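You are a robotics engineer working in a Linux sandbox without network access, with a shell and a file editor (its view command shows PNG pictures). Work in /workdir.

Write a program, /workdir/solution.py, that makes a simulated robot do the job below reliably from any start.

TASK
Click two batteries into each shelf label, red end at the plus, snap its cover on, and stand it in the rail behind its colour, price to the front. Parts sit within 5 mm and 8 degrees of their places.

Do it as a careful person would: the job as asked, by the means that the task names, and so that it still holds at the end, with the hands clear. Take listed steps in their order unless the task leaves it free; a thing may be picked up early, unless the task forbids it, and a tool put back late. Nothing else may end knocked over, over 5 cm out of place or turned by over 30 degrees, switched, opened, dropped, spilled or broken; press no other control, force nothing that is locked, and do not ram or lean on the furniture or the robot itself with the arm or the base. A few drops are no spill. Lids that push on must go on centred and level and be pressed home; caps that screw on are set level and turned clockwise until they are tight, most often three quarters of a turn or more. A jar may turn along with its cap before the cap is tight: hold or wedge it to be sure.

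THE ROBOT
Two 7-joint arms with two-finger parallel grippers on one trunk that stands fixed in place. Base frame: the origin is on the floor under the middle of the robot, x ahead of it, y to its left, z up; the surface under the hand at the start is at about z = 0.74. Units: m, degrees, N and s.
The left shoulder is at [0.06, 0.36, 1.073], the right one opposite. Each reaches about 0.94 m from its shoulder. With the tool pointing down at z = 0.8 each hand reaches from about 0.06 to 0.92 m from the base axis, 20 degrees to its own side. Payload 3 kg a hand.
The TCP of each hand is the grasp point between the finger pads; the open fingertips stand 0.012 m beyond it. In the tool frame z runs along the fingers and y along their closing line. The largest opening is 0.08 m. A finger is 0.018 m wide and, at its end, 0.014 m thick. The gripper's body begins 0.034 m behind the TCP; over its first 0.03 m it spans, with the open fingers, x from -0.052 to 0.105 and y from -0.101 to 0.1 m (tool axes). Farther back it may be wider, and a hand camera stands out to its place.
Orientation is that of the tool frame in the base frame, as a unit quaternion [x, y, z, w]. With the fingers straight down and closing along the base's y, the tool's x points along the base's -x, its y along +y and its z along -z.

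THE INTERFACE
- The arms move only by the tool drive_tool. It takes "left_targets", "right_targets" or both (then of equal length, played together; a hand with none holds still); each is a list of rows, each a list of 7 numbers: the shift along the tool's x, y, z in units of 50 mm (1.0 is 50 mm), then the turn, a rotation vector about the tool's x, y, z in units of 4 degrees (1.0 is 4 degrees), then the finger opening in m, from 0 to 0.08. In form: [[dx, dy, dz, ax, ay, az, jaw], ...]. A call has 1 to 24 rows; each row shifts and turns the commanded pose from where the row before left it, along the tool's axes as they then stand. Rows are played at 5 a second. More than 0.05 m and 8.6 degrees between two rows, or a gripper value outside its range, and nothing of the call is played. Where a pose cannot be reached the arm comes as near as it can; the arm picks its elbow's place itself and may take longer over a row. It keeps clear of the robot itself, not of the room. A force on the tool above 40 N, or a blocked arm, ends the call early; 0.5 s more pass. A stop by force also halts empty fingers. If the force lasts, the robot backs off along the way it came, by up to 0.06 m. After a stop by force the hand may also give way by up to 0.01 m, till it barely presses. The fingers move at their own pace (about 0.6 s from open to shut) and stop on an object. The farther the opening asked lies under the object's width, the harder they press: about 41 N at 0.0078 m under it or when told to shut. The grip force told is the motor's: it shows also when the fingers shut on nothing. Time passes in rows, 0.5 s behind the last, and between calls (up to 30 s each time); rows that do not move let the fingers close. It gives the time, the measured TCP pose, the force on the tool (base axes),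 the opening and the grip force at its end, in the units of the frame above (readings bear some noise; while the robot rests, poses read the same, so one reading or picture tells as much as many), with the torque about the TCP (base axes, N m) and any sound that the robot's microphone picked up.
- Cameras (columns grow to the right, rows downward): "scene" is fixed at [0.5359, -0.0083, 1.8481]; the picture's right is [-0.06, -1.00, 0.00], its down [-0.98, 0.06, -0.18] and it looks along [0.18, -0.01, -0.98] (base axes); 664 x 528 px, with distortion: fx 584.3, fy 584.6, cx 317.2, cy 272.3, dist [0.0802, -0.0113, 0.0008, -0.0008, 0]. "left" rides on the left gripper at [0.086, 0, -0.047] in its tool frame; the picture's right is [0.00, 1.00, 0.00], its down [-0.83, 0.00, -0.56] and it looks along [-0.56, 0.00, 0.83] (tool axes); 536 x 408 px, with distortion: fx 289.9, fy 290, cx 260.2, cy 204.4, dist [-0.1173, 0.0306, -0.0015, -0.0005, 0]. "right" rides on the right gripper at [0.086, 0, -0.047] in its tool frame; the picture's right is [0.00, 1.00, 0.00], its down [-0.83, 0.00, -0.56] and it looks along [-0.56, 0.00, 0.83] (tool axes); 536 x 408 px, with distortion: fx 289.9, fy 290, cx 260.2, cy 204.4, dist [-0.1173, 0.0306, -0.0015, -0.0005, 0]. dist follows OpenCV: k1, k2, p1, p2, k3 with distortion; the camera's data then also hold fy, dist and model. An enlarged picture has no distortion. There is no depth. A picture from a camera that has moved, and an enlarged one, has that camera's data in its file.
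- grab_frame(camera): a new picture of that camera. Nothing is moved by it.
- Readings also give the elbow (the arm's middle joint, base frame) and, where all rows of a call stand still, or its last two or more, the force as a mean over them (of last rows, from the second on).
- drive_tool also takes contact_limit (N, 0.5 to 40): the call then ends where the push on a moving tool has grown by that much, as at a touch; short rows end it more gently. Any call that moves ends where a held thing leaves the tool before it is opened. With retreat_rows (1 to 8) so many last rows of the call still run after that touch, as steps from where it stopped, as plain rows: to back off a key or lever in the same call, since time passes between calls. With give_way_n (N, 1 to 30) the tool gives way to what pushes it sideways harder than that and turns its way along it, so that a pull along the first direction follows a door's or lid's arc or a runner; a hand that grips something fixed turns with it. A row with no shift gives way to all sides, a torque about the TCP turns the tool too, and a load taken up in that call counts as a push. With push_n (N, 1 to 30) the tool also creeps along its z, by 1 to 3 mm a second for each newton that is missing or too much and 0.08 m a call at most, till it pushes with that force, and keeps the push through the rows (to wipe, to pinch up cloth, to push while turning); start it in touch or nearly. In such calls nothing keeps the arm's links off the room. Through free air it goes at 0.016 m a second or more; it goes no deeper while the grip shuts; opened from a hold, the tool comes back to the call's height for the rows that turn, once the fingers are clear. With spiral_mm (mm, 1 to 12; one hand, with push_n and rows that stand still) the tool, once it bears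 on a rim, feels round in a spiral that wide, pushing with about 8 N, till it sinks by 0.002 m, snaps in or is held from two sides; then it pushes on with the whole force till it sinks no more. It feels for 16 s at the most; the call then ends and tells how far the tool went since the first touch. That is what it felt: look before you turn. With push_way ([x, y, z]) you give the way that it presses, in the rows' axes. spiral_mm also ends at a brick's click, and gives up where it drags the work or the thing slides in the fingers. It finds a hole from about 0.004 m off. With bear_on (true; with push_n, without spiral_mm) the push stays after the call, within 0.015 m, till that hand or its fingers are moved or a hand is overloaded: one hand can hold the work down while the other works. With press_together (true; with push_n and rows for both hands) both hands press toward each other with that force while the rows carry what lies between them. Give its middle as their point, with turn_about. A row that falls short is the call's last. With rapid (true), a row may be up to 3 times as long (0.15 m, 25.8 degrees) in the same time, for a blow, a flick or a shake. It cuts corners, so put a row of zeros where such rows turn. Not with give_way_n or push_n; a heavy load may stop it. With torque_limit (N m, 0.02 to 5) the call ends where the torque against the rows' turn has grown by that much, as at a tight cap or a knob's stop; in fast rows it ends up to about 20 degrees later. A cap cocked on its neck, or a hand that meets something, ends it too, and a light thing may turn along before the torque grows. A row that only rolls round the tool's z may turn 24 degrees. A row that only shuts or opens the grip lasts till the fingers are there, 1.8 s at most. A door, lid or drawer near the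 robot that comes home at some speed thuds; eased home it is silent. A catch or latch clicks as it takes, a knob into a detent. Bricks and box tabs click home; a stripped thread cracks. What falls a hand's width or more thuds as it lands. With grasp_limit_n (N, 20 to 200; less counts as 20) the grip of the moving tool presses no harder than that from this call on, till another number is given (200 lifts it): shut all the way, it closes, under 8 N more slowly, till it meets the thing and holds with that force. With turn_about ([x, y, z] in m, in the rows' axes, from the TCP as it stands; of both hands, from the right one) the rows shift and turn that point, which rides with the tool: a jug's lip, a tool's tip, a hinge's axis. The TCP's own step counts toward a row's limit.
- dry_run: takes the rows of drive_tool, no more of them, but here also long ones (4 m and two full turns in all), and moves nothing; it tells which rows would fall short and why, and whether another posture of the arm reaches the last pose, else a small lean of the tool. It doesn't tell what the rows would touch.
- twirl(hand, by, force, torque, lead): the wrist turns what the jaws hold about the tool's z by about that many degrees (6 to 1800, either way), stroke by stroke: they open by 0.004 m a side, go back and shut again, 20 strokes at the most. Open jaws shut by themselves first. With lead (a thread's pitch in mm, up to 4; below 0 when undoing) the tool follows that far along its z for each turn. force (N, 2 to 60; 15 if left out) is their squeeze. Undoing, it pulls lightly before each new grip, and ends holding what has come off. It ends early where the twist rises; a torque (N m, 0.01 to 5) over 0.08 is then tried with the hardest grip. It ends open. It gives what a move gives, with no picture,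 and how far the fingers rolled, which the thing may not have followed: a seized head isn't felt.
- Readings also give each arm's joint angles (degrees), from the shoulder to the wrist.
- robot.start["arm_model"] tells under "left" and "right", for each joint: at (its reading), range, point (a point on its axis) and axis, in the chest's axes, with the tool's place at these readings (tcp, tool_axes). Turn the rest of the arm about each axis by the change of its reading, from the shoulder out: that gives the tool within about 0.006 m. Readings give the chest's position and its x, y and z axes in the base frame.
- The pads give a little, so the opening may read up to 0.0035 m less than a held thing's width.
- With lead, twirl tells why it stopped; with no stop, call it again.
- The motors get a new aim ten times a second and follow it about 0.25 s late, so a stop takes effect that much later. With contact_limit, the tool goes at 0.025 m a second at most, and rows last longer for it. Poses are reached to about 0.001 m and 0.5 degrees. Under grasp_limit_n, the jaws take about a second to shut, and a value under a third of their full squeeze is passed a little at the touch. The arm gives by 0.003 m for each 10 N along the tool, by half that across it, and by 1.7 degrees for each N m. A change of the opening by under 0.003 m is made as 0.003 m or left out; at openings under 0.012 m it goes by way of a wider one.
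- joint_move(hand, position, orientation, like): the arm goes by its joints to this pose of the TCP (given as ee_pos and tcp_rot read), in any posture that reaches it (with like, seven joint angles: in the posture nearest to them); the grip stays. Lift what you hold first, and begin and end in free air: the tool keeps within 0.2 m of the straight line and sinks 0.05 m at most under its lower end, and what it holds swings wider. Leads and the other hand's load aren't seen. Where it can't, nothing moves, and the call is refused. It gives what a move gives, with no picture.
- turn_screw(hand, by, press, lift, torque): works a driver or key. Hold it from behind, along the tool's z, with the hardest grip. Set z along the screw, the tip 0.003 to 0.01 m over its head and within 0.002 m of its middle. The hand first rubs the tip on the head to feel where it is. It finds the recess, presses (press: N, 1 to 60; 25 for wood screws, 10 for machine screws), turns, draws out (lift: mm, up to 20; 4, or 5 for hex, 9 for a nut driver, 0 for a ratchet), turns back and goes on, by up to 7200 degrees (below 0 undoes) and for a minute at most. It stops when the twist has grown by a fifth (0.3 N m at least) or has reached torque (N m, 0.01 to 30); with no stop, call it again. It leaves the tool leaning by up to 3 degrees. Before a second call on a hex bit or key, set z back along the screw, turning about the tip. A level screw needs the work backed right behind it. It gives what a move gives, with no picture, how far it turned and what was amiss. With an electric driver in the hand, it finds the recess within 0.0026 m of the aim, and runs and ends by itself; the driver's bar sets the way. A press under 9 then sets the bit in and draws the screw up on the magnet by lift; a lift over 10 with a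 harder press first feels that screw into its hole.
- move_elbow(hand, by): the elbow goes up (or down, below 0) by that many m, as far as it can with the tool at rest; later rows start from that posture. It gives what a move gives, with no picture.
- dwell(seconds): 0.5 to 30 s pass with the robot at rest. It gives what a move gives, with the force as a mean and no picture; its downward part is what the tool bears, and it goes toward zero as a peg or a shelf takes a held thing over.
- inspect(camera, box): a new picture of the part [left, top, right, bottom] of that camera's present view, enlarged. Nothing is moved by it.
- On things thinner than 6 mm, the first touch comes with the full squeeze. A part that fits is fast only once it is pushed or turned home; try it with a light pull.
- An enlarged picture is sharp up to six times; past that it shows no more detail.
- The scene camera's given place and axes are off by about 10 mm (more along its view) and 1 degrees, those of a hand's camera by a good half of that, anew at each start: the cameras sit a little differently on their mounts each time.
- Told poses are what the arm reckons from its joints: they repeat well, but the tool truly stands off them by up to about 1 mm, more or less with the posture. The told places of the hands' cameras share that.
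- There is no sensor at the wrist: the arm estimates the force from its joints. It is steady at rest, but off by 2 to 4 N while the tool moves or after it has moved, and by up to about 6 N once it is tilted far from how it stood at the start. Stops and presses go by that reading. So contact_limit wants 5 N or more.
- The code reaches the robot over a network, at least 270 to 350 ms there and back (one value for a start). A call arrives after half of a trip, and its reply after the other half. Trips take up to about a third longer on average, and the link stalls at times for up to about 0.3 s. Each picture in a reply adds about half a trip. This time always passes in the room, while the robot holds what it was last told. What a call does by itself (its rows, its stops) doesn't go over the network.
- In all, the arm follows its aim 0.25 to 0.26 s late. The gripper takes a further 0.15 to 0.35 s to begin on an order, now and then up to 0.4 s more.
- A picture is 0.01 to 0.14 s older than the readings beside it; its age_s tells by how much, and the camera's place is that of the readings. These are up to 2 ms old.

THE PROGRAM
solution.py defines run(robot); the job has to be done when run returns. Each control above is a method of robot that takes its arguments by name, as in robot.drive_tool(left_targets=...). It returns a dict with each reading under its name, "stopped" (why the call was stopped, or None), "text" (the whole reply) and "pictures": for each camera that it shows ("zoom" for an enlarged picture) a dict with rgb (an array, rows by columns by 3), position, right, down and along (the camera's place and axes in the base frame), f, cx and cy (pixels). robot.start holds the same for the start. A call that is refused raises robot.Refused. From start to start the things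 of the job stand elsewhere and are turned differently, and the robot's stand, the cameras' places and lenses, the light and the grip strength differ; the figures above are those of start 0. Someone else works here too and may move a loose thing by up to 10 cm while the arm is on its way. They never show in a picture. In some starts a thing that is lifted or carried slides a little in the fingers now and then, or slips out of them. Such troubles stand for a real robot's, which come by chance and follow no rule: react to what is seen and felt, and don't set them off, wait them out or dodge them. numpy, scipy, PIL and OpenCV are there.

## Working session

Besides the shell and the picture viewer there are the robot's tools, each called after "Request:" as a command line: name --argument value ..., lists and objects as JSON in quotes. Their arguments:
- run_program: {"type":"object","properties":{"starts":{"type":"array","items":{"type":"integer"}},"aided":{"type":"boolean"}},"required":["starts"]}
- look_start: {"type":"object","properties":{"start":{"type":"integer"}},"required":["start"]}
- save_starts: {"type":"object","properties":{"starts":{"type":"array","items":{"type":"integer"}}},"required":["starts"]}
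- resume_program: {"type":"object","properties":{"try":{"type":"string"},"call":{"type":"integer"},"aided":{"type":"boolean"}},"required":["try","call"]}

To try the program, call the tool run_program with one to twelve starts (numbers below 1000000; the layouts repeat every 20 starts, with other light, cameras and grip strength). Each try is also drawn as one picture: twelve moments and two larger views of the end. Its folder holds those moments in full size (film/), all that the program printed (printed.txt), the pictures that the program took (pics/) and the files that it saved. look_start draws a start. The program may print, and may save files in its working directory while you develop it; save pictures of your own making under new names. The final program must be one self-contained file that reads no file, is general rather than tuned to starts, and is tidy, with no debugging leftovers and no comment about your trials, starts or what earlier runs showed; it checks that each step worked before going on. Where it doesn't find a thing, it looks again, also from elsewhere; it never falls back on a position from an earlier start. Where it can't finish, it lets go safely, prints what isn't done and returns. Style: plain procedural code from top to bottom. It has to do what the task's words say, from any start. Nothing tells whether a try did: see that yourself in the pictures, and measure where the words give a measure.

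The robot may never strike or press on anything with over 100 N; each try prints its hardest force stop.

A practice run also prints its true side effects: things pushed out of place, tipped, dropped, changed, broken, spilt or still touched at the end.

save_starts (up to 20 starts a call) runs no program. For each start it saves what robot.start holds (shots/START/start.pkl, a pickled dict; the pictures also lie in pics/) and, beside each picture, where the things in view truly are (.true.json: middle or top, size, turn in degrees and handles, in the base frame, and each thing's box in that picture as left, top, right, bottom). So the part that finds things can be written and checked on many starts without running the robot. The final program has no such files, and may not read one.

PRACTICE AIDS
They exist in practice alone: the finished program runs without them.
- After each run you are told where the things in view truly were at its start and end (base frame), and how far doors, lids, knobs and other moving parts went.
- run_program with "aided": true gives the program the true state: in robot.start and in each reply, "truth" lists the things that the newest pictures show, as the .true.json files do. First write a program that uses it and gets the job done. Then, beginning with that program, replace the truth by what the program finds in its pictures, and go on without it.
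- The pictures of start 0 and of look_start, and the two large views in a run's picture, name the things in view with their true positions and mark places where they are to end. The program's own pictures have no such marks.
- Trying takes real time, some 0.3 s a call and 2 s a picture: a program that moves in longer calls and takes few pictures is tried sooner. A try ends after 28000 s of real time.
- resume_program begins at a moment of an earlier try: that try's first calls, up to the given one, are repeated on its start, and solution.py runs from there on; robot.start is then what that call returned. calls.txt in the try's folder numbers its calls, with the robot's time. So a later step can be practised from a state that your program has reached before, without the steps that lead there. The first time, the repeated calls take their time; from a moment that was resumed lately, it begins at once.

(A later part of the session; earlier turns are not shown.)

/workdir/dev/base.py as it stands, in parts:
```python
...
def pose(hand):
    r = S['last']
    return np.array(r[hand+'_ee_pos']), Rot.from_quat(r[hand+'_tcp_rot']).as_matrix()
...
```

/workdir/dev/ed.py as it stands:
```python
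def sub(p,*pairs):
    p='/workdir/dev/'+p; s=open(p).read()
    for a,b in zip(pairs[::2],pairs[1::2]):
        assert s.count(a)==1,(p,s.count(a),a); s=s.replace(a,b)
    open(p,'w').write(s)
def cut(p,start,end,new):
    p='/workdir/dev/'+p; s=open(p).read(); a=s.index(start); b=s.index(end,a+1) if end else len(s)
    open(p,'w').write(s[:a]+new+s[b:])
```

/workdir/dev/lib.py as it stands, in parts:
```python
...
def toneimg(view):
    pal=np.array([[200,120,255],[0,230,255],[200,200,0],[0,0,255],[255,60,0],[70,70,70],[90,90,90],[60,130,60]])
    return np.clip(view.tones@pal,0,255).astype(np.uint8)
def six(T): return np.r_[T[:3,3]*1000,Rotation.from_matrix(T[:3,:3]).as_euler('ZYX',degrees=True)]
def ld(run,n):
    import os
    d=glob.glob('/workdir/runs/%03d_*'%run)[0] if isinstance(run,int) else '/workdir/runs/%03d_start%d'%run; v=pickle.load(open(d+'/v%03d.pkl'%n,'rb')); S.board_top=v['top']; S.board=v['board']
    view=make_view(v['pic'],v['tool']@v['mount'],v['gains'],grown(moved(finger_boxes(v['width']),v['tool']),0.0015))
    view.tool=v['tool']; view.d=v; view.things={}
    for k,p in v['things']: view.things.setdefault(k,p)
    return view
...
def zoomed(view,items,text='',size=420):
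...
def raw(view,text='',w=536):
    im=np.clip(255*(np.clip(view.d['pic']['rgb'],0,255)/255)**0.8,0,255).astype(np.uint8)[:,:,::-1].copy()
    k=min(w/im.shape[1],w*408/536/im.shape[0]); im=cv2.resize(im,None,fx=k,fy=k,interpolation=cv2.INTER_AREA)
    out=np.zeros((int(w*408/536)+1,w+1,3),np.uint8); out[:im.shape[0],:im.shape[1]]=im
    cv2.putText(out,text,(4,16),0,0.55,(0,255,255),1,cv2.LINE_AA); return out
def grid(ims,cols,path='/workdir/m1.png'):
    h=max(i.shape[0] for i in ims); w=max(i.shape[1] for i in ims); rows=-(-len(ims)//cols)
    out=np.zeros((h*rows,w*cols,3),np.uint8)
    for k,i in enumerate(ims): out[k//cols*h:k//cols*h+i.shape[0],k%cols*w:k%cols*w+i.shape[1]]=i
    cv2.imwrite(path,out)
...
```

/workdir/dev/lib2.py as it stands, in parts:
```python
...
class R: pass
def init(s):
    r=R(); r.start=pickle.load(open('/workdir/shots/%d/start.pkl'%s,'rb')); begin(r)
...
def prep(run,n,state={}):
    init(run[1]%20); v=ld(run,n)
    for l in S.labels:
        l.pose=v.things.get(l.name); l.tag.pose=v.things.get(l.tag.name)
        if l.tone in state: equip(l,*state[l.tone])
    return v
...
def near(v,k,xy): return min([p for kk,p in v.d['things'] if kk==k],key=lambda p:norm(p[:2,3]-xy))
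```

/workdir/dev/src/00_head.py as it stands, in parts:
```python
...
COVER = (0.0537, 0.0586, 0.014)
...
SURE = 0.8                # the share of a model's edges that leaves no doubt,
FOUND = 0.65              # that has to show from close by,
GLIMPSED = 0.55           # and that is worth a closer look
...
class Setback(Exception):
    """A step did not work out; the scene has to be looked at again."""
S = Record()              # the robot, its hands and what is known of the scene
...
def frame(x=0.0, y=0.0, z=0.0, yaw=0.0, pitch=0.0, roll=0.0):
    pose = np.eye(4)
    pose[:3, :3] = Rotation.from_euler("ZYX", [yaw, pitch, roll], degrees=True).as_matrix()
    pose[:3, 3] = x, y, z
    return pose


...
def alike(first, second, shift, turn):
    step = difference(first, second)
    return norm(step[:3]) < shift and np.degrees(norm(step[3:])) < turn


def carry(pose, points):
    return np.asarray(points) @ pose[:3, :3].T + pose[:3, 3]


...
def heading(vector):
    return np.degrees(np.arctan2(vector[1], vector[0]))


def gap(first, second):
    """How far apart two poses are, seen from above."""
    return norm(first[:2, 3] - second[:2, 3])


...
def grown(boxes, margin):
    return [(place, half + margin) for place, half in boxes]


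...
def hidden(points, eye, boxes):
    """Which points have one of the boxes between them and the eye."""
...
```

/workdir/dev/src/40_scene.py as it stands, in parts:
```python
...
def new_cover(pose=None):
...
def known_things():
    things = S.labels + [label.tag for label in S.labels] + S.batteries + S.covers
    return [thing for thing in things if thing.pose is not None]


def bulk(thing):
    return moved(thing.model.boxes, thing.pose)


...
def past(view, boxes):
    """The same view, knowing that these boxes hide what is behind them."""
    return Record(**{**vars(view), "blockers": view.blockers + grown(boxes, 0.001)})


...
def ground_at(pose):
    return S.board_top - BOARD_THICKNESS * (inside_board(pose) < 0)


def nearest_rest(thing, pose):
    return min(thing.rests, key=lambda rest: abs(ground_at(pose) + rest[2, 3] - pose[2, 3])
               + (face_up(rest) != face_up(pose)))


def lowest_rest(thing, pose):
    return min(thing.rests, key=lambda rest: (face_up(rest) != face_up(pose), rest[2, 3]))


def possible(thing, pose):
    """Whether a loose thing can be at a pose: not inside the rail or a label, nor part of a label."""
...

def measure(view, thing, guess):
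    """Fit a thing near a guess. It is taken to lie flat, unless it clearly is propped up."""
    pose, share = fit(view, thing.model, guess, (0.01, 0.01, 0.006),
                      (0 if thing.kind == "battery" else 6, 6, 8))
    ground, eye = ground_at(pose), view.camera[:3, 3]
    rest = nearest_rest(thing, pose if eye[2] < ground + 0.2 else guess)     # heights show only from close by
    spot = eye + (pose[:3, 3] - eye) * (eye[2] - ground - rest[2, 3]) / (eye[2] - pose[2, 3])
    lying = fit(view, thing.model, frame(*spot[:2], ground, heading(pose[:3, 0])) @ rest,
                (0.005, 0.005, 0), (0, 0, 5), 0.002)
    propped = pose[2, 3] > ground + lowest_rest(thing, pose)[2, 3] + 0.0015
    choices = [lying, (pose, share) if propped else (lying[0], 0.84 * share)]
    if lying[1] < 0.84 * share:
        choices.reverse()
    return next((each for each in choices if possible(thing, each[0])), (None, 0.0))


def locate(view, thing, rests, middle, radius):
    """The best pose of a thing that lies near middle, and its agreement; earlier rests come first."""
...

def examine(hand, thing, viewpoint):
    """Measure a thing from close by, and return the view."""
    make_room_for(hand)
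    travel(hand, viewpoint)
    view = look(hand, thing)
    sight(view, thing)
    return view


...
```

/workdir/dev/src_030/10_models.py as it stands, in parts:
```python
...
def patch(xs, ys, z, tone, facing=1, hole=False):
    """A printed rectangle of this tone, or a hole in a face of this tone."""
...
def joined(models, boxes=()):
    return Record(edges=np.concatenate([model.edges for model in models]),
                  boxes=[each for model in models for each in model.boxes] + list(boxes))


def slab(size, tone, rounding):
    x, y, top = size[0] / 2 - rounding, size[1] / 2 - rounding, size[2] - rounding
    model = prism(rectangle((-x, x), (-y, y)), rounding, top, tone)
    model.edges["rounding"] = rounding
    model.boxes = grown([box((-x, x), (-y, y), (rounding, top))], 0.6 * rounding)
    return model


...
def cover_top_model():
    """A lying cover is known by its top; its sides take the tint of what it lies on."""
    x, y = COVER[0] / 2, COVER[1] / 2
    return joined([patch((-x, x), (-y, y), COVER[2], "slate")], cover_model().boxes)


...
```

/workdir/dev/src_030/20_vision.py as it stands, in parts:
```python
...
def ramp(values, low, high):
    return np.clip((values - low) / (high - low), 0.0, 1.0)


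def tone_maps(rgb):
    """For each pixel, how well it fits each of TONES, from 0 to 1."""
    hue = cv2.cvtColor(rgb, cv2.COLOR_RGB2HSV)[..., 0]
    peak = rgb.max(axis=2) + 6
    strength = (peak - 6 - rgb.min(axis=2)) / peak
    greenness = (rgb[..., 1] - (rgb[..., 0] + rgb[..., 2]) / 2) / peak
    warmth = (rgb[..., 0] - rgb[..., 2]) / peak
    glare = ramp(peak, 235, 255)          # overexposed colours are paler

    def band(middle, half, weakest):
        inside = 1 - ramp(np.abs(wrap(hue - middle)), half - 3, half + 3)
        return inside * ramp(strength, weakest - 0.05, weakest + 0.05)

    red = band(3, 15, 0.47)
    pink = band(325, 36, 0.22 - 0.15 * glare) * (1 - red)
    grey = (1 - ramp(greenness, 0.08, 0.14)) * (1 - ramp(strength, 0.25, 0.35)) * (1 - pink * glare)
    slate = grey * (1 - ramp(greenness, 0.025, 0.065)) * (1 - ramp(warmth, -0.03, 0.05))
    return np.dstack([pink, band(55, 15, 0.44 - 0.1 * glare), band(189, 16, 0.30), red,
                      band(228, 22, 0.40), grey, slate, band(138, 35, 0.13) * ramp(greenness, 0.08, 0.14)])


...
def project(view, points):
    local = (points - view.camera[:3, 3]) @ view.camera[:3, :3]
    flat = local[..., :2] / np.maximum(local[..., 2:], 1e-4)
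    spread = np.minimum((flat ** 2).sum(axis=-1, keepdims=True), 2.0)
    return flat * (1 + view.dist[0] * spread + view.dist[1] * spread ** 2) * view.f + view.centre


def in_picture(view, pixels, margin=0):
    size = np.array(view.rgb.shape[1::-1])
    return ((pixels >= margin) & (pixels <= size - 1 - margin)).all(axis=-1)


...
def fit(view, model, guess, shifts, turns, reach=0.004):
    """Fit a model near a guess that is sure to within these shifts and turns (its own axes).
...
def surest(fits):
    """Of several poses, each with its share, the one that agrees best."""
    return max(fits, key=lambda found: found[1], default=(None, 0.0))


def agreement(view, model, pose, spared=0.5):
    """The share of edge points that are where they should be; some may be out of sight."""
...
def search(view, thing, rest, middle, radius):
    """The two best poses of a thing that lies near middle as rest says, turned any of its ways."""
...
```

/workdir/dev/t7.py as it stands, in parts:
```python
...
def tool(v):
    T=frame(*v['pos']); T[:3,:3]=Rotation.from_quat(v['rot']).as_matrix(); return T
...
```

```bash
cd /workdir/dev; cat > t33.py <<'E'
exec(open('lib2.py').read())
run=(33,33)
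v=prep(run,29)
c=new_cover(near(v,'cover',(0.66,-0.356)))
tr=min([x for x in v.d['truth'] if x['name']=='battery cover'],key=lambda x:norm(np.array(x['centre'])-c.pose[:3,3]));print(tr)
T=frame(*tr['centre'][:2],S.board_top,tr['yaw']+90)
a=zoomed(v,[(c.model,T)],'true %.2f'%agreement(v,c.model,T))
p,s=measure(v,c,c.pose); b=zoomed(v,[(c.model,p)],'meas %.2f'%s)
v2=prep(run,131,{'yellow':([0,1],True)})
v3=prep(run,130,{'yellow':([0,1],True)})
grid([a,b,cv2.resize(toneimg(v),(420,420)),raw(v2,'131',420),raw(v3,'130',420)],3)
E
python3 t33.py; grep -n "\[43[5-9]\|\[44[0-5]" ../runs/033_start33/log.txt | cut -c1-250
```

```text
{'name': 'battery cover', 'centre': [0.673, -0.36, 0.755], 'size': [0.059, 0.054, 0.014], 'yaw': -90.0, 'tilt': 0, 'foot_top_z': [0.748, 0.762]}
526:[435 945s]   * inspect [] None ['1.65 times; it has an f, cx and cy of its own']
527:[435 945s] look 130 right q [  55.   28.  -12.  127. -109.   26.  -31.]
528:[435 945s]   sight yellow label [535.   -0.1 770.3  -0.5  -0.  180. ] err [ 0.  -0.1 -0.2] trueyaw -90.0 tilt 180 [1.0, 1.0]
529:[439 951s]   feel short -0.3 off [ 0.   0.3  0.5  0.1 -0.2  0.4] F 0.2
530:[440 953s]   closed to 0.059
531:[440 953s]   closed right yellow label 0.059
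532:[441 954s]   way right margin 1.00 grasp [-29.   0.   5.   0.  45.   0.] seat [535.    0.  770.3   0.    0.  180. ]
533:[441 954s] == stand_in_rail yellow label
534:[445 964s]   * inspect [] None ['0.91 times; it has an f, cx and cy of its own']
535:[445 964s] look 131 right q [ -33.   56.   61.  115. -124.   48.  104.]
536:[445 964s]   load yellow label change [0. 0. 0. 0. 0. 0.] [ 669.9 -101.4  826.9  -36.3   89.8  -36.6] err [-0.6 -4.4  7.9] trueyaw 92.0 tilt 93 [0.32, 0.27, 0.15, 0.32] w 0.0601
537:[445 964s]   sight yellow tag [ 651.3 -100.7  760.8    0.     0.     0. ] err [-0.7 -0.7  0.8] trueyaw -90.0 tilt 0 [1.0, 1.0]
```

View /workdir/m1.png

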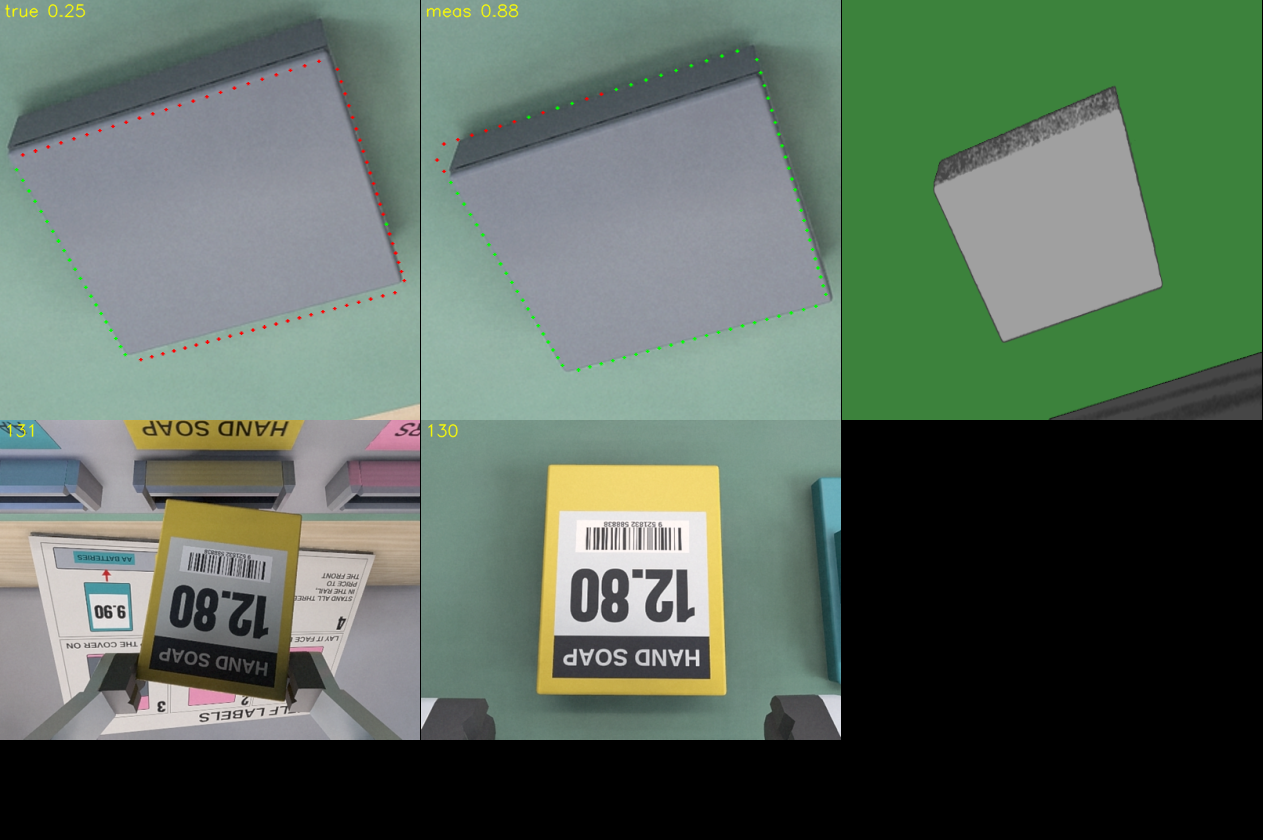

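```bash
cd /workdir/dev; cp -r src src_033; cat > e1.py <<'E'
from ed import *
sub('src/10_models.py','\0','\0') if False else None
E
grep -n "cover_top_model\|cover_model" src/*.py; cat reg.py | head -40; cat t31.py | head -30
```

```text
src/10_models.py:69:def cover_model():
src/10_models.py:73:def cover_top_model():
src/10_models.py:76:    return joined([patch((-x, x), (-y, y), COVER[2], "slate")], cover_model().boxes)
src/10_models.py:102:        cover = placed(cover_model(), cover_seat())
src/40_scene.py:41:    return Record(kind="cover", name="cover", tone="slate", pose=pose, model=cover_top_model(), turn=90,
src/40_scene.py:43:                  perches=[frame(z=0.013)] + tipped(cover_model(), [frame()], (16,), (16,)))
src/50_steps.py:80:    return cover_model() if thing.kind == "cover" else thing.model
# regression of shares at true poses over saved views
exec(open('lib.py').read())
import os, multiprocessing as mp
def one(d):
    run=(int(d.split('/')[-1][:3]),int(d.split('start')[1])); out=[]; m={}
    N=len(glob.glob(d+'/v*.pkl'))
    for k in range(17,min(N,60)):
        x=pickle.load(open(d+'/v%03d.pkl'%k,'rb')); m[x['hand']]=x['mount']; top=x['top']
    for n in range(1,min(N,75)):
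        v=ld(run,n); v.camera=v.tool@m.get(v.d['hand'],v.d['mount']); S.board_top=top; tr=v.d['truth']
        kind='far' if 'dist' in v.d['pic'] and np.any(v.dist) else 'near'
        if v.d['hold'] is not None: continue
        for t in tr:
            c=np.array(t['centre'])
            if not in_picture(v,project(v,c+np.array([[0.035,0.035,0],[-0.035,-0.035,0],[0.035,-0.035,0],[-0.035,0.035,0]])*(0.5 if t['name']=='battery' else 1)),5).all(): continue
            if hidden(c[None],v.camera[:3,3],grown(v.blockers,0.02))[0]: continue
            if t['name']=='shelf label' and c[2]<0.757 and t['tilt']==0:
                T=frame(*c[:2],top,t['yaw']-90); near=[u for u in tr if norm(np.array(u['centre'])[:2]-c[:2])<0.035]
                cov=any(u['name']=='battery cover' for u in near); filled=[b for b in (0,1) if any(u['name']=='battery' and norm(np.array(u['centre'])-(T@battery_seat(b))[:3,3])<0.004 for u in near)]
                col=COLOURS[np.argmax([tones_at(v,project(v,carry(T,[(x,y,0.008) for x in (0.028,-0.036) for y in (-0.02,0,0.02)])))[:,k].sum() for k in range(3)])]
                f=fit(v,label_model(col,filled,cov),T,(0.005,0.005,0),(0,0,5),0.004); out.append((kind,col+('+c' if cov else ''),run,n,f[1]))
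            if t['name']=='battery cover' and c[2]<0.757:
                f=surest(fit(v,cover_top_model(),frame(*c[:2],top,t['yaw']+a),(0.005,0.005,0),(0,0,5),0.004) for a in (90,)); out.append((kind,'cover',run,n,f[1]))
            if t['name']=='battery' and 0.76<c[2]<0.762 and not any(u['name']=='shelf label' and norm(np.array(u['centre'])-c)<0.04 for u in tr):
                f=fit(v,battery_model(),frame(*c[:2],top+CRADLE_AXIS,t['yaw']),(0.005,0.005,0),(0,0,5),0.004); out.append((kind,'battery',run,n,f[1]))
    return out
if __name__=='__main__':
    ds=sorted(sum([glob.glob('/workdir/runs/%03d_*'%int(a)) for a in sys.argv[1:]],[]))
    with mp.Pool(min(8,os.cpu_count())) as p: R=sum(p.map(one,ds),[])
    for key in sorted({r[:2] for r in R}):
        x=sorted([r for r in R if r[:2]==key],key=lambda r:r[4]); s=np.array([r[4] for r in x])
        print(key,len(s),'p0 p2 p10 p50',np.percentile(s,(0,2,10,50)),'<.65:',(s<0.65).sum(),[(r[2],r[3]) for r in x[:4]])
exec(open('lib2.py').read())
if __name__=='__main__':
    for n in (113,129):
        v=prep((30,34),n,dict(yellow=([0,1],False))); test(v,new_battery(near(v,'battery',(0.572,0.1))))
    v=prep((30,35),103); c=new_cover(near(v,'cover',(0.655,-0.163))); test(v,c)
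    S.covers=[c]; w=best_way([c],[frame(0.64,-0.33,0.748)],S.hands); print(w and (w.margin,six(w.grasp.pose)))
    L=open('/workdir/runs/030_start31/log.txt').read(); n=int(re.search(r'\[92 \d+s\] look (\d+)',L).group(1))
    v=prep((30,31),n); test(v,new_battery(near(v,'battery',(0.595,-0.168))))
    v=prep((30,33),147,dict(pink=([0],False))); b=new_battery(near(v,'battery',(0.519,0.043))); test(v,b)
    S.batteries=[b]; w=best_way([b],[frame(0.54,-0.2,0.753)],S.hands); print(w and (w.margin,six(w.grasp.pose)))
    for run,ns,ref,st in (((18,8),(1,2,3,4),25,{}),((30,35),(97,98,99,100),90,dict(yellow=([0,1],False,False))),((30,34),(105,106,107,108),100,dict(yellow=([0,1],False,False)))):
        offline(run,ns,ref,st); print([six(b.pose)[:5].round().tolist() for b in S.batteries])
```

```bash
cd /workdir/dev; cat > e1.py <<'E'
from ed import *
sub('src/10_models.py',
'''def cover_model():
    return slab(COVER, "grey", 0.0005)
''','''def cover_model(tone="grey"):
    return slab(COVER, tone, 0.0005)
''',
'''"""A lying cover is known by its top; its sides take the tint of what it lies on."""''',
'''"""A lying cover is known by its top; its sides mostly take the tint of what it lies on."""''')
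sub('src/40_scene.py',
'''    lying = fit(view, thing.model, frame(*spot[:2], ground, heading(pose[:3, 0])) @ rest,
                (0.005, 0.005, 0), (0, 0, 5), 0.002)
''','''    level = frame(*spot[:2], ground, heading(pose[:3, 0])) @ rest
    lying = fit(view, thing.model, level, (0.005, 0.005, 0), (0, 0, 5), 0.002)
    if thing.kind == "cover" and lying[1] < 0.9:      # its sides may look like its top
        lying = surest([lying, fit(view, cover_model("slate"), level, (0.005, 0.005, 0), (0, 0, 5))])
''')
E
python3 e1.py
cat > t34.py <<'E'
exec(open('lib2.py').read())
import multiprocessing as mp
def one(d):
    run=(int(d.split('/')[-1][:3]),int(d.split('start')[1])); out=[]
    N=len(glob.glob(d+'/v*.pkl')); init(run[1]%20); m={}
    for k in range(17,min(N,60)):
        x=pickle.load(open(d+'/v%03d.pkl'%k,'rb')); m[x['hand']]=x['mount']; top=x['top']
    for n in range(1,N):
        x=pickle.load(open(d+'/v%03d.pkl'%n,'rb'))
        if x['hold'] is not None or not any(t['name']=='battery cover' and t['centre'][2]<0.757 and t['tilt']==0 for t in x['truth']): continue
        v=ld(run,n); v.camera=v.tool@m.get(v.d['hand'],v.d['mount']); S.board_top=top; tr=v.d['truth']
        kind='far' if 'dist' in v.d['pic'] and np.any(v.dist) else 'near'
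        for t in tr:
            c=np.array(t['centre'])
            if not (t['name']=='battery cover' and c[2]<0.757 and t['tilt']==0): continue
            if not in_picture(v,project(v,c+np.array([[0.03,0.03,0],[-0.03,-0.03,0],[0.03,-0.03,0],[-0.03,0.03,0]])),5).all(): continue
            if hidden(c[None],v.camera[:3,3],grown(v.blockers,0.02))[0]: continue
            cv=new_cover(); p,s=locate(v,cv,cv.rests,c+(0.004,-0.003,0),0.025)
            e=(carry(p,(0,0,0.007))-c)*1000 if p is not None else np.ones(3)*99
            out.append((kind,run,n,s,e))
    return out
if __name__=='__main__':
    ds=sorted(sum([glob.glob('/workdir/runs/%03d_*'%int(a)) for a in sys.argv[1:]],[]))
    with mp.Pool(2) as p: R=sum(p.map(one,ds),[])
    for key in ('far','near'):
        x=[r for r in R if r[0]==key]; s=np.array([r[3] for r in x]); e=np.array([norm(r[4]) for r in x])
        print(key,len(x),'share',np.percentile(s,(0,2,10,50)),'err',np.percentile(e,(50,90,98,100)))
        for r in sorted(x,key=lambda r:-norm(r[4]))[:8]: print('   ',r[1:3],'%.2f'%r[3],r[4])
E
time python3 t34.py 28 30 33 21; mv src src_new; cp -r src_033 src; python3 t34.py 28 30 33 21; rm -r src; mv src_new src
```

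```text
far 398 share [0.81 0.92 0.95 1.  ] err [ 1.66 15.   17.14 22.98]
    ((21, 29), 51) 0.93 [-18.43   1.14  13.69]
    ((21, 29), 123) 0.93 [-18.07   0.58  13.23]
    ((21, 20), 51) 0.98 [-14.62  10.13  12.62]
    ((28, 27), 3) 1.00 [-5.83 13.3  15.48]
    ((21, 29), 107) 1.00 [-13.04   0.56  13.74]
    ((21, 29), 59) 0.99 [-12.85   0.93  13.67]
    ((30, 31), 117) 0.98 [-15.61   4.5    7.17]
    ((33, 33), 38) 0.98 [-14.74   4.77   7.34]
near 341 share [0.78 0.81 0.83 0.94] err [ 0.68  1.52 12.85 14.23]
    ((33, 33), 45) 0.85 [-10.9   -2.24   8.87]
    ((33, 33), 29) 0.86 [-10.34   1.72   8.55]
    ((30, 33), 112) 0.84 [-9.9   0.22  8.57]
    ((30, 33), 267) 0.86 [-10.06   0.09   8.13]
    ((30, 31), 139) 0.89 [-9.53  1.21  8.6 ]
    ((30, 31), 121) 0.91 [-9.64  0.6   8.54]
    ((30, 31), 79) 0.86 [-9.09  2.79  8.69]
    ((30, 33), 66) 0.84 [-9.8  -0.26  8.29]
far 398 share [0.81 0.92 0.95 1.  ] err [ 1.68 15.07 17.18 22.98]
    ((21, 29), 51) 0.93 [-18.43   1.14  13.69]
    ((21, 29), 75) 0.94 [-18.25   1.46  13.46]
    ((21, 29), 123) 0.93 [-18.07   0.58  13.23]
    ((21, 20), 51) 0.98 [-14.62  10.13  12.62]
    ((28, 27), 3) 1.00 [-5.83 13.3  15.48]
    ((21, 29), 107) 1.00 [-13.04   0.56  13.74]
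    ((21, 29), 59) 0.99 [-12.85   0.93  13.67]
    ((30, 31), 117) 0.98 [-15.61   4.5    7.17]
near 341 share [0.75 0.79 0.83 0.93] err [ 0.74  2.15 12.89 14.23]
    ((33, 33), 45) 0.85 [-10.9   -2.24   8.87]
    ((33, 33), 29) 0.86 [-10.34   1.72   8.55]
    ((30, 33), 112) 0.84 [-9.9   0.22  8.57]
    ((30, 33), 127) 0.89 [-9.49 -2.81  8.53]
    ((30, 33), 168) 0.90 [-9.35 -2.44  8.61]
    ((30, 33), 267) 0.86 [-10.06   0.09   8.13]
    ((30, 31), 139) 0.89 [-9.53  1.21  8.6 ]
    ((30, 31), 121) 0.91 [-9.64  0.6   8.54]
real	3m35.084s
user	6m27.239s
sys	0m4.528s
```

```bash
cd /workdir/dev; cat > t33.py <<'E'
exec(open('lib2.py').read())
ims=[]
for run,n in (((33,33),29),((30,31),139),((21,29),51),((21,20),51),((28,27),3),((30,31),117)):
    v=prep(run,n)
    if n<17:
        x=ld(run,30); 
        for k in range(17,50):
            x=ld(run,k)
            if x.d['hand']==v.d['hand']: v.camera=v.tool@x.d['mount']
    for tr in [x for x in v.d['truth'] if x['name']=='battery cover' and x['centre'][2]<0.757]:
        c=np.array(tr['centre']); cv=new_cover()
        if not in_picture(v,project(v,c),10): continue
        p,s=locate(v,cv,cv.rests,c+(0.004,-0.003,0),0.025)
        if p is None or norm(carry(p,(0,0,0.007))-c)<0.006: continue
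        T=frame(*c[:2],S.board_top,tr['yaw']+90)
        r=[fit(v,m,T,(0.005,0.005,0),(0,0,5)) for m in (cv.model,cover_model('slate'),cover_model('grey'))]
        print(run,n,'%.2f'%s,six(p),[(round(x[1],2),six(x[0]@inv(T))[3:4],((x[0][:2,3]-T[:2,3])*1000).round(1)) for x in r])
        ims+=[zoomed(v,[(cv.model,p)],'meas %.2f'%s,300),zoomed(v,[(cover_model('slate'),r[1][0])],'box %.2f'%r[1][1],300)]
grid(ims[:12],4)
E
python3 t33.py
```

```text
(33, 33) 29 0.86 [ 662.14 -358.44  756.57  -91.1    -1.38   -4.3 ] [(np.float64(0.76), array([0.39]), array([-1.6, -0.8])), (np.float64(0.49), array([0.08]), array([-1.7, -1.3])), (np.float64(0.97), array([0.34]), array([-1.2, -0.3]))]
(30, 31) 139 0.89 [ 712.89 -508.72  756.63  -89.81    0.54   -4.77] [(np.float64(0.74), array([0.15]), array([-1.1,  1.2])), (np.float64(0.69), array([-0.39]), array([-1. ,  1.5])), (np.float64(0.82), array([-0.33]), array([-0.9,  1.6]))]
(21, 29) 51 0.93 [ 663.6  -607.02  761.69  -88.59   -1.34    0.2 ] [(np.float64(0.92), array([0.29]), array([-1.6, -0.7])), (np.float64(0.94), array([-0.54]), array([-1.2, -1.1])), (np.float64(0.66), array([-0.45]), array([-1.5, -1.5]))]
(21, 20) 51 0.98 [ 810.97 -366.29  760.65   47.24   -1.27    5.68] [(np.float64(0.97), array([-0.12]), array([-1.8,  0.7])), (np.float64(0.64), array([1.17]), array([-1.4,  0.5])), (np.float64(0.89), array([0.61]), array([-0.6, -0. ]))]
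(28, 27) 3 0.95 [ 680.34 -436.41  753.05   25.89   -4.07    4.69] [(np.float64(0.93), array([0.61]), array([-2.4,  1.9])), (np.float64(0.44), array([0.52]), array([-2.1,  1.9])), (np.float64(0.98), array([0.31]), array([-1.4,  1.2]))]
(28, 27) 3 1.00 [ 470.02 -410.52  763.58   14.77   -1.3     9.72] [(np.float64(1.0), array([-0.23]), array([-0.6,  0.2])), (np.float64(0.67), array([-0.19]), array([-0.6,  0.4])), (np.float64(1.0), array([-0.28]), array([-0.5,  0.1]))]
(30, 31) 117 0.98 [ 706.78 -505.82  755.2   -93.33   -2.93   -4.83] [(np.float64(0.94), array([-0.13]), array([-6.5,  0.7])), (np.float64(0.52), array([-0.96]), array([-6.1,  0.9])), (np.float64(0.93), array([0.53]), array([-5.8,  0.9]))]
(30, 31) 117 0.97 [ 589.72 -469.68  755.93  -92.75   -4.95   -8.61] [(np.float64(0.95), array([-0.54]), array([-3.9,  0.1])), (np.float64(0.61), array([-0.69]), array([-3.8,  0.3])), (np.float64(0.84), array([-0.61]), array([-3.7,  0.1]))]
```

View /workdir/m1.png

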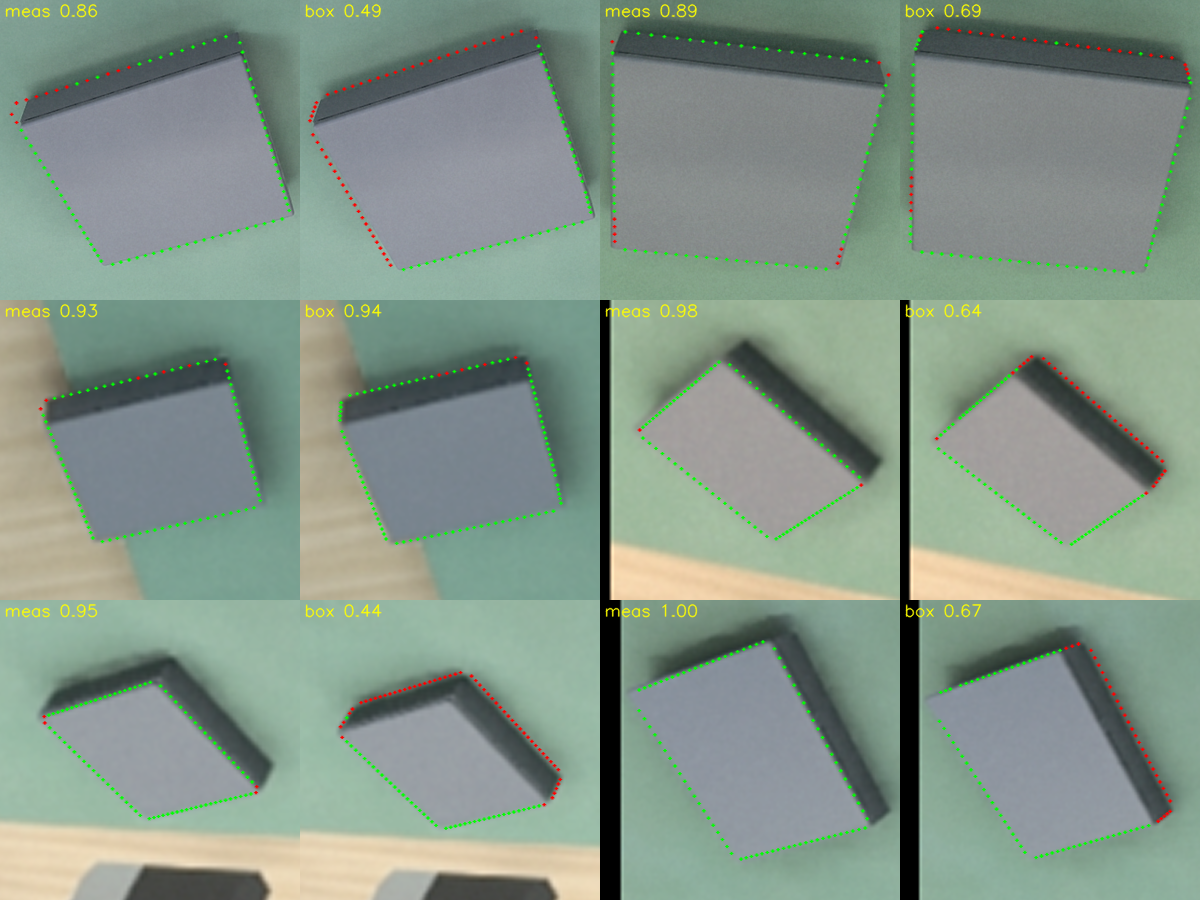

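```bash
cd /workdir/dev; rm -r src; cp -r src_033 src; cat > e1.py <<'E'
from ed import *
sub('src/20_vision.py',
'''    slate = grey * (1 - ramp(greenness, 0.025, 0.065)) * (1 - ramp(warmth, -0.03, 0.05))
''','''    slate = grey * (1 - ramp(greenness, 0.025, 0.065)) * (1 - ramp(warmth, -0.03, 0.05))
    slate *= ramp(peak / (cv2.dilate(peak * (slate > 0.5), np.ones((17, 17))) + 1), 0.6, 0.8)     # not a shaded side
''')
sub('src/40_scene.py',
'''    spot = eye + (pose[:3, 3] - eye) * (eye[2] - ground - rest[2, 3]) / (eye[2] - pose[2, 3])
    lying = fit(view, thing.model, frame(*spot[:2], ground, heading(pose[:3, 0])) @ rest,
                (0.005, 0.005, 0), (0, 0, 5), 0.002)
''','''    level = frame(z=ground, yaw=heading(pose[:3, 0])) @ rest
    seen, wanted = (carry(each, thing.model.edges["point"].mean(axis=0)) for each in (pose, level))
    spot = eye + (seen - eye) * (eye[2] - wanted[2]) / (eye[2] - seen[2])
    lying = fit(view, thing.model, frame(*(spot - wanted)) @ level, (0.005, 0.005, 0), (0, 0, 5), 0.002)
''')
E
python3 e1.py; time python3 t34.py 28 30 33 21
```

```text
far 398 share [0.94 0.95 0.98 1.  ] err [ 1.59 14.07 15.5  21.08]
    ((21, 20), 51) 0.98 [-14.14   9.74  12.23]
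    ((21, 29), 99) 1.00 [-14.     1.16  12.92]
    ((21, 29), 75) 1.00 [-13.87   1.29  13.01]
    ((21, 29), 27) 1.00 [-14.     0.69  12.78]
    ((30, 31), 117) 0.98 [-14.73   4.19   6.71]
    ((33, 33), 38) 0.99 [-14.33   4.67   7.2 ]
    ((30, 32), 91) 0.99 [-11.44  -4.19  10.78]
    ((30, 31), 136) 0.99 [-13.7    5.06   5.7 ]
near 341 share [0.81 0.82 0.84 0.97] err [ 0.69  1.52 12.93 14.21]
    ((33, 33), 45) 0.84 [-10.88  -2.24   8.87]
    ((30, 33), 127) 0.90 [-9.55 -2.81  8.62]
    ((30, 31), 121) 0.88 [-9.74  0.58  8.71]
    ((30, 33), 168) 0.91 [-9.41 -2.46  8.71]
    ((30, 33), 267) 0.85 [-10.14   0.1    8.2 ]
    ((30, 31), 139) 0.86 [-9.6   1.21  8.7 ]
    ((30, 33), 201) 0.88 [-9.27 -2.68  8.62]
    ((30, 31), 79) 0.86 [-9.12  2.79  8.74]
real	2m24.438s
user	4m38.987s
sys	0m3.256s
```

```bash
cd /workdir/dev; cat > t33.py <<'E'
exec(open('lib2.py').read())
_fit=fit
def fit(*a,**k):
    r=_fit(*a,**k); print('      fit',six(a[2]),'->',six(r[0]),'%.2f'%r[1]); return r
for run,n in (((33,33),45),((30,31),139),((21,29),99),((21,20),51),((30,31),117)):
    v=prep(run,n)
    for tr in [x for x in v.d['truth'] if x['name']=='battery cover' and x['centre'][2]<0.757][:2]:
        c=np.array(tr['centre']); cv=new_cover()
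        if not in_picture(v,project(v,c),10): continue
        print(run,n,c,tr['yaw'],S.board.tolist(),v.camera[2,3])
        p,s=locate(v,cv,cv.rests,c+(0.004,-0.003,0),0.025)
        if p is not None: print('   ',six(p),s)
E
python3 t33.py
```

```text
(33, 33) 45 [ 0.68 -0.35  0.76] -90.0 [[0.4150000000000002, 0.7500000000000004], [-0.5249999999999996, 0.3250000000000013]] 0.89136497838064
      fit [ 682.5  -355.    748.35    0.      0.      0.  ] -> [ 683.2  -355.47  746.51    0.06   -0.21   -0.36] 1.00
      fit [ 681.72 -355.7   748.35    0.06    0.      0.  ] -> [ 681.89 -355.38  748.35    0.15    0.     -0.  ] 0.77
      fit [ 678.   -355.    748.35  -90.      0.      0.  ] -> [ 671.69 -357.19  756.88  -89.31    0.46   -3.56] 0.84
      fit [ 678.98 -355.78  748.35  -89.31    0.      0.  ] -> [ 678.96 -357.74  748.35  -89.8    -0.      0.  ] 0.50
    [ 671.69 -357.19  756.88  -89.31    0.46   -3.56] 0.8409090909090909
(30, 31) 139 [ 0.72 -0.51  0.76] -90.0 [[0.46500000000000025, 0.7900000000000005], [-0.6749999999999997, 0.17500000000000093]] 0.8991762282034228
      fit [ 721.   -508.5   748.18    0.      0.      0.  ] -> [ 723.78 -508.3   745.68   -0.07   -0.46    0.2 ] 1.00
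      fit [ 721.94 -508.46  748.18   -0.07    0.      0.  ] -> [ 722.12 -508.8   748.18    0.15    0.      0.  ] 0.82
      fit [ 719.5  -507.    748.18  -90.      0.      0.  ] -> [ 712.82 -508.73  756.72  -89.8     0.53   -4.83] 0.86
      fit [ 719.73 -508.48  748.18  -89.8     0.      0.  ] -> [ 719.11 -510.34  748.18  -90.08    0.      0.  ] 0.67
    [ 712.82 -508.73  756.72  -89.8     0.53   -4.83] 0.8636363636363636
(21, 29) 99 [ 0.76 -0.49  0.76] -24.0 [[0.5150000000000003, 0.8700000000000006], [-0.6249999999999997, 0.24500000000000122]] 0.9922755492081532
      fit [ 757.5  -490.5   747.51   66.      0.      0.  ] -> [ 760.23 -489.61  746.26   65.7     0.11   -0.13] 0.97
      fit [ 758.69 -490.02  747.51   65.7     0.      0.  ] -> [ 758.72 -490.    747.51   65.73    0.      0.  ] 0.98
      fit [ 756.   -493.5   747.51  -24.      0.      0.  ] -> [ 759.25 -491.34  747.5   -28.82   -5.54   -5.43] 0.98
      fit [ 758.54 -489.58  747.51  -28.82    0.      0.  ] -> [ 758.9  -489.58  747.51  -30.35   -0.     -0.  ] 0.51
    [ 758.72 -490.    747.51   65.73    0.      0.  ] 0.9772727272727273
(21, 29) 99 [ 0.68 -0.61  0.76] -88.0 [[0.5150000000000003, 0.8700000000000006], [-0.6249999999999997, 0.24500000000000122]] 0.9922755492081532
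      fit [ 678.5  -608.    747.51    0.      0.      0.  ] -> [ 682.34 -609.05  745.27    2.29   -0.22   -0.06] 1.00
      fit [ 680.3  -608.7   747.51    2.29    0.      0.  ] -> [ 680.36 -608.7   747.51    2.47    0.      0.  ] 0.99
      fit [ 681.5  -608.    747.51  -90.      0.      0.  ] -> [ 666.99 -607.13  761.    -89.27   -2.29   -8.38] 1.00
      fit [ 680.89 -608.58  747.51  -89.27    0.      0.  ] -> [ 682.81 -606.62  747.51  -88.     -0.     -0.  ] 0.47
    [ 666.99 -607.13  761.    -89.27   -2.29   -8.38] 1.0
(21, 20) 51 [ 0.83 -0.38  0.76] 46.0 [[0.5550000000000004, 0.9000000000000006], [-0.5249999999999996, 0.3250000000000013]] 0.9958391728676408
      fit [ 822.5  -375.5   748.35  -42.      0.      0.  ] -> [ 828.16 -379.37  744.62  -43.78   -0.33    0.04] 0.99
      fit [ 824.26 -376.49  748.35  -43.78    0.      0.  ] -> [ 824.33 -376.48  748.35  -44.25    0.     -0.  ] 0.97
      fit [ 825.5  -378.5   748.35   48.      0.      0.  ] -> [ 811.46 -366.65  760.27   47.24   -1.43    5.82] 0.98
      fit [ 824.48 -376.9   748.35   47.24    0.      0.  ] -> [ 824.99 -379.55  748.35   46.49   -0.      0.  ] 0.49
    [ 811.46 -366.65  760.27   47.24   -1.43    5.82] 0.9772727272727273
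(30, 31) 117 [ 0.72 -0.51  0.76] -90.0 [[0.46500000000000025, 0.7950000000000006], [-0.6749999999999997, 0.17500000000000093]] 0.99869361920761
      fit [ 715.   -508.5   748.18    0.      0.      0.  ] -> [ 719.21 -510.09  746.2     0.21    0.23    0.88] 0.95
      fit [ 716.76 -509.21  748.18    0.21    0.      0.  ] -> [ 716.81 -509.31  748.18   -0.13    0.      0.  ] 0.95
      fit [ 718.   -508.5   748.18  -90.      0.      0.  ] -> [ 707.61 -506.15  754.75  -93.42   -3.13   -5.19] 0.98
      fit [ 717.13 -509.05  748.18  -93.42    0.      0.  ] -> [ 719.25 -507.87  748.18  -91.22   -0.     -0.  ] 0.51
    [ 707.61 -506.15  754.75  -93.42   -3.13   -5.19] 0.9772727272727273
(30, 31) 117 [ 0.64 -0.59  0.76] -131.0 [[0.46500000000000025, 0.7950000000000006], [-0.6749999999999997, 0.17500000000000093]] 0.99869361920761
      fit [ 634.5  -584.5   748.18  -42.      0.      0.  ] -> [ 639.33 -587.53  744.67  -41.61    0.34   -0.03] 1.00
      fit [ 636.15 -584.52  748.18  -41.61    0.      0.  ] -> [ 636.29 -584.98  748.18  -41.64    0.     -0.  ] 1.00
      fit [ 637.5  -586.    748.18   48.      0.      0.  ] -> [ 632.2  -579.05  752.72   49.15   -0.29    5.12] 0.84
      fit [ 637.25 -583.81  748.18   49.15    0.      0.  ] -> [ 639.57 -585.02  748.18   48.8     0.      0.  ] 0.71
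    [ 636.29 -584.98  748.18  -41.64    0.     -0.  ] 1.0
```

```bash
cd /workdir/dev; cat > e1.py <<'E'
from ed import *
cut('src/40_scene.py','def measure(view','def examine(', '''def credit(found):
    """What a pose and its share count for; a thing is taken to lie flat unless it clearly does not."""
    pose, share = found
    return share * (1.0 if pose is None or abs(pose[2, 2]) > 0.99999 else 0.84)


def measure(view, thing, guess):
    """Fit a thing near a guess, both as lying flat and as propped up."""
    pose, share = fit(view, thing.model, guess, (0.01, 0.01, 0.006),
                      (0 if thing.kind == "battery" else 6, 6, 8))
    ground, eye = ground_at(pose), view.camera[:3, 3]
    rest = nearest_rest(thing, pose if eye[2] < ground + 0.2 else guess)     # heights show only from close by
    level = frame(z=ground, yaw=heading(pose[:3, 0])) @ rest
    seen, wanted = (carry(each, thing.model.edges["point"].mean(axis=0)) for each in (pose, level))
    spot = eye + (seen - eye) * (eye[2] - wanted[2]) / (eye[2] - seen[2])
    lying = fit(view, thing.model, frame(*(spot - wanted)) @ level, (0.005, 0.005, 0), (0, 0, 5), 0.002)
    propped = pose[2, 3] > ground + lowest_rest(thing, pose)[2, 3] + 0.0015
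    choices = [lying, (pose, share) if propped else (lying[0], credit((pose, share)))]
    return max((each for each in choices if possible(thing, each[0])), key=credit, default=(None, 0.0))


def locate(view, thing, rests, middle, radius):
    """The best pose of a thing that lies near middle, and its agreement; earlier rests come first."""
    best = None, 0.0
    for rest in rests:
        if best[1] < SURE:
            found = max((measure(view, thing, pose) for pose in search(view, thing, rest, middle, radius)),
                        key=credit, default=best)
            best = found if found[1] > 1.08 * best[1] else best
    return best


def sight(view, thing):
    """Measure a thing that should be about where it was seen last."""
    near = [other for other in known_things() if other is not thing and gap(other.pose, thing.pose) < 0.1]
    blocked = past(view, [each for other in near if thing.kind != "battery" for each in bulk(other)])
    best = measure(blocked, thing, thing.pose)
    for each, rests in ((blocked, thing.rests), (blocked, thing.perches), (view, thing.rests)):
        if best[1] < FOUND + 0.1 or rests is thing.rests and credit(best) < SURE + 0.05:
            other = locate(each, thing, rests, thing.pose[:3, 3], 0.03)
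            best = other if credit(other) > credit(best) + 0.03 else best
    pose, share = best
    if share < GLIMPSED or share < FOUND and not alike(pose, thing.pose, 0.004, 4):
        raise Setback(f"the {thing.name} is not where it was")
    thing.pose = pose


''')
E
python3 e1.py
cat > t35.py <<'E'
exec(open('lib2.py').read())
import multiprocessing as mp
def tm(d,play=0):
    x, y = COVER[0] / 2-d, COVER[1] / 2-d
    m=joined([patch((-x, x), (-y, y), COVER[2], "slate")], cover_model().boxes); m.edges['play']=play; return m
M=[tm(0),tm(0.0002),tm(0.0004),tm(0.0003,0.0001)]
def one(d):
    run=(int(d.split('/')[-1][:3]),int(d.split('start')[1])); out=[]
    N=len(glob.glob(d+'/v*.pkl')); init(run[1]%20)
    for n in range(25,N):
        x=pickle.load(open(d+'/v%03d.pkl'%n,'rb'))
        if x['hold'] is not None or 'dist' in x['pic'] and np.any(x['pic']['dist']) or not any(t['name']=='battery cover' and t['centre'][2]<0.757 and t['tilt']==0 for t in x['truth']): continue
        v=ld(run,n); tr=v.d['truth']
        for t in tr:
            c=np.array(t['centre'])
            if not (t['name']=='battery cover' and c[2]<0.757 and t['tilt']==0): continue
            if not in_picture(v,project(v,c+np.array([[0.03,0.03,0],[-0.03,-0.03,0],[0.03,-0.03,0],[-0.03,0.03,0]])),5).all(): continue
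            if hidden(c[None],v.camera[:3,3],grown(v.blockers,0.02))[0]: continue
            T=frame(*c[:2],S.board_top,t['yaw']+90); row=[]
            for m in M:
                a=fit(v,m,T,(0.005,0.005,0),(0,0,5)); b=fit(v,m,T,(0.01,0.01,0.006),(6,6,8))
                row.append([a[1],b[1],(b[0][2,3]-T[2,3])*1000,*((a[0]-T)[:2,3]*1000)])
            out.append(row)
    return out
if __name__=='__main__':
    ds=sorted(sum([glob.glob('/workdir/runs/%03d_*'%int(a)) for a in sys.argv[1:]],[]))
    with mp.Pool(2) as p: R=np.array(sum(p.map(one,ds),[]))
    print(R.shape)
    for k in range(len(M)): print('lying',np.percentile(R[:,k,0],(2,10,50)),'free',np.percentile(R[:,k,1],(2,10,50)),'dz',np.percentile(R[:,k,2],(10,50,90)),'xy',R[:,k,3:].mean(0),R[:,k,3:].std(0))
E
time python3 t35.py 28 30 33 21
```

```text
(332, 4, 5)
lying [0.68 0.77 0.97] free [0.97 0.99 1.  ] dz [-2.28 -1.41 -0.67] xy [-0.13 -0.  ] [0.58 0.64]
lying [0.94 0.98 1.  ] free [0.97 0.99 1.  ] dz [-1.32 -0.49  0.22] xy [-0.25  0.  ] [0.59 0.63]
lying [0.7  0.89 1.  ] free [0.97 0.99 1.  ] dz [-0.37  0.39  1.1 ] xy [-0.39  0.02] [0.57 0.65]
lying [0.99 1.   1.  ] free [0.99 1.   1.  ] dz [-0.84 -0.05  0.65] xy [-0.3   0.02] [0.59 0.64]
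real	1m20.634s
user	2m30.103s
sys	0m1.720s
```

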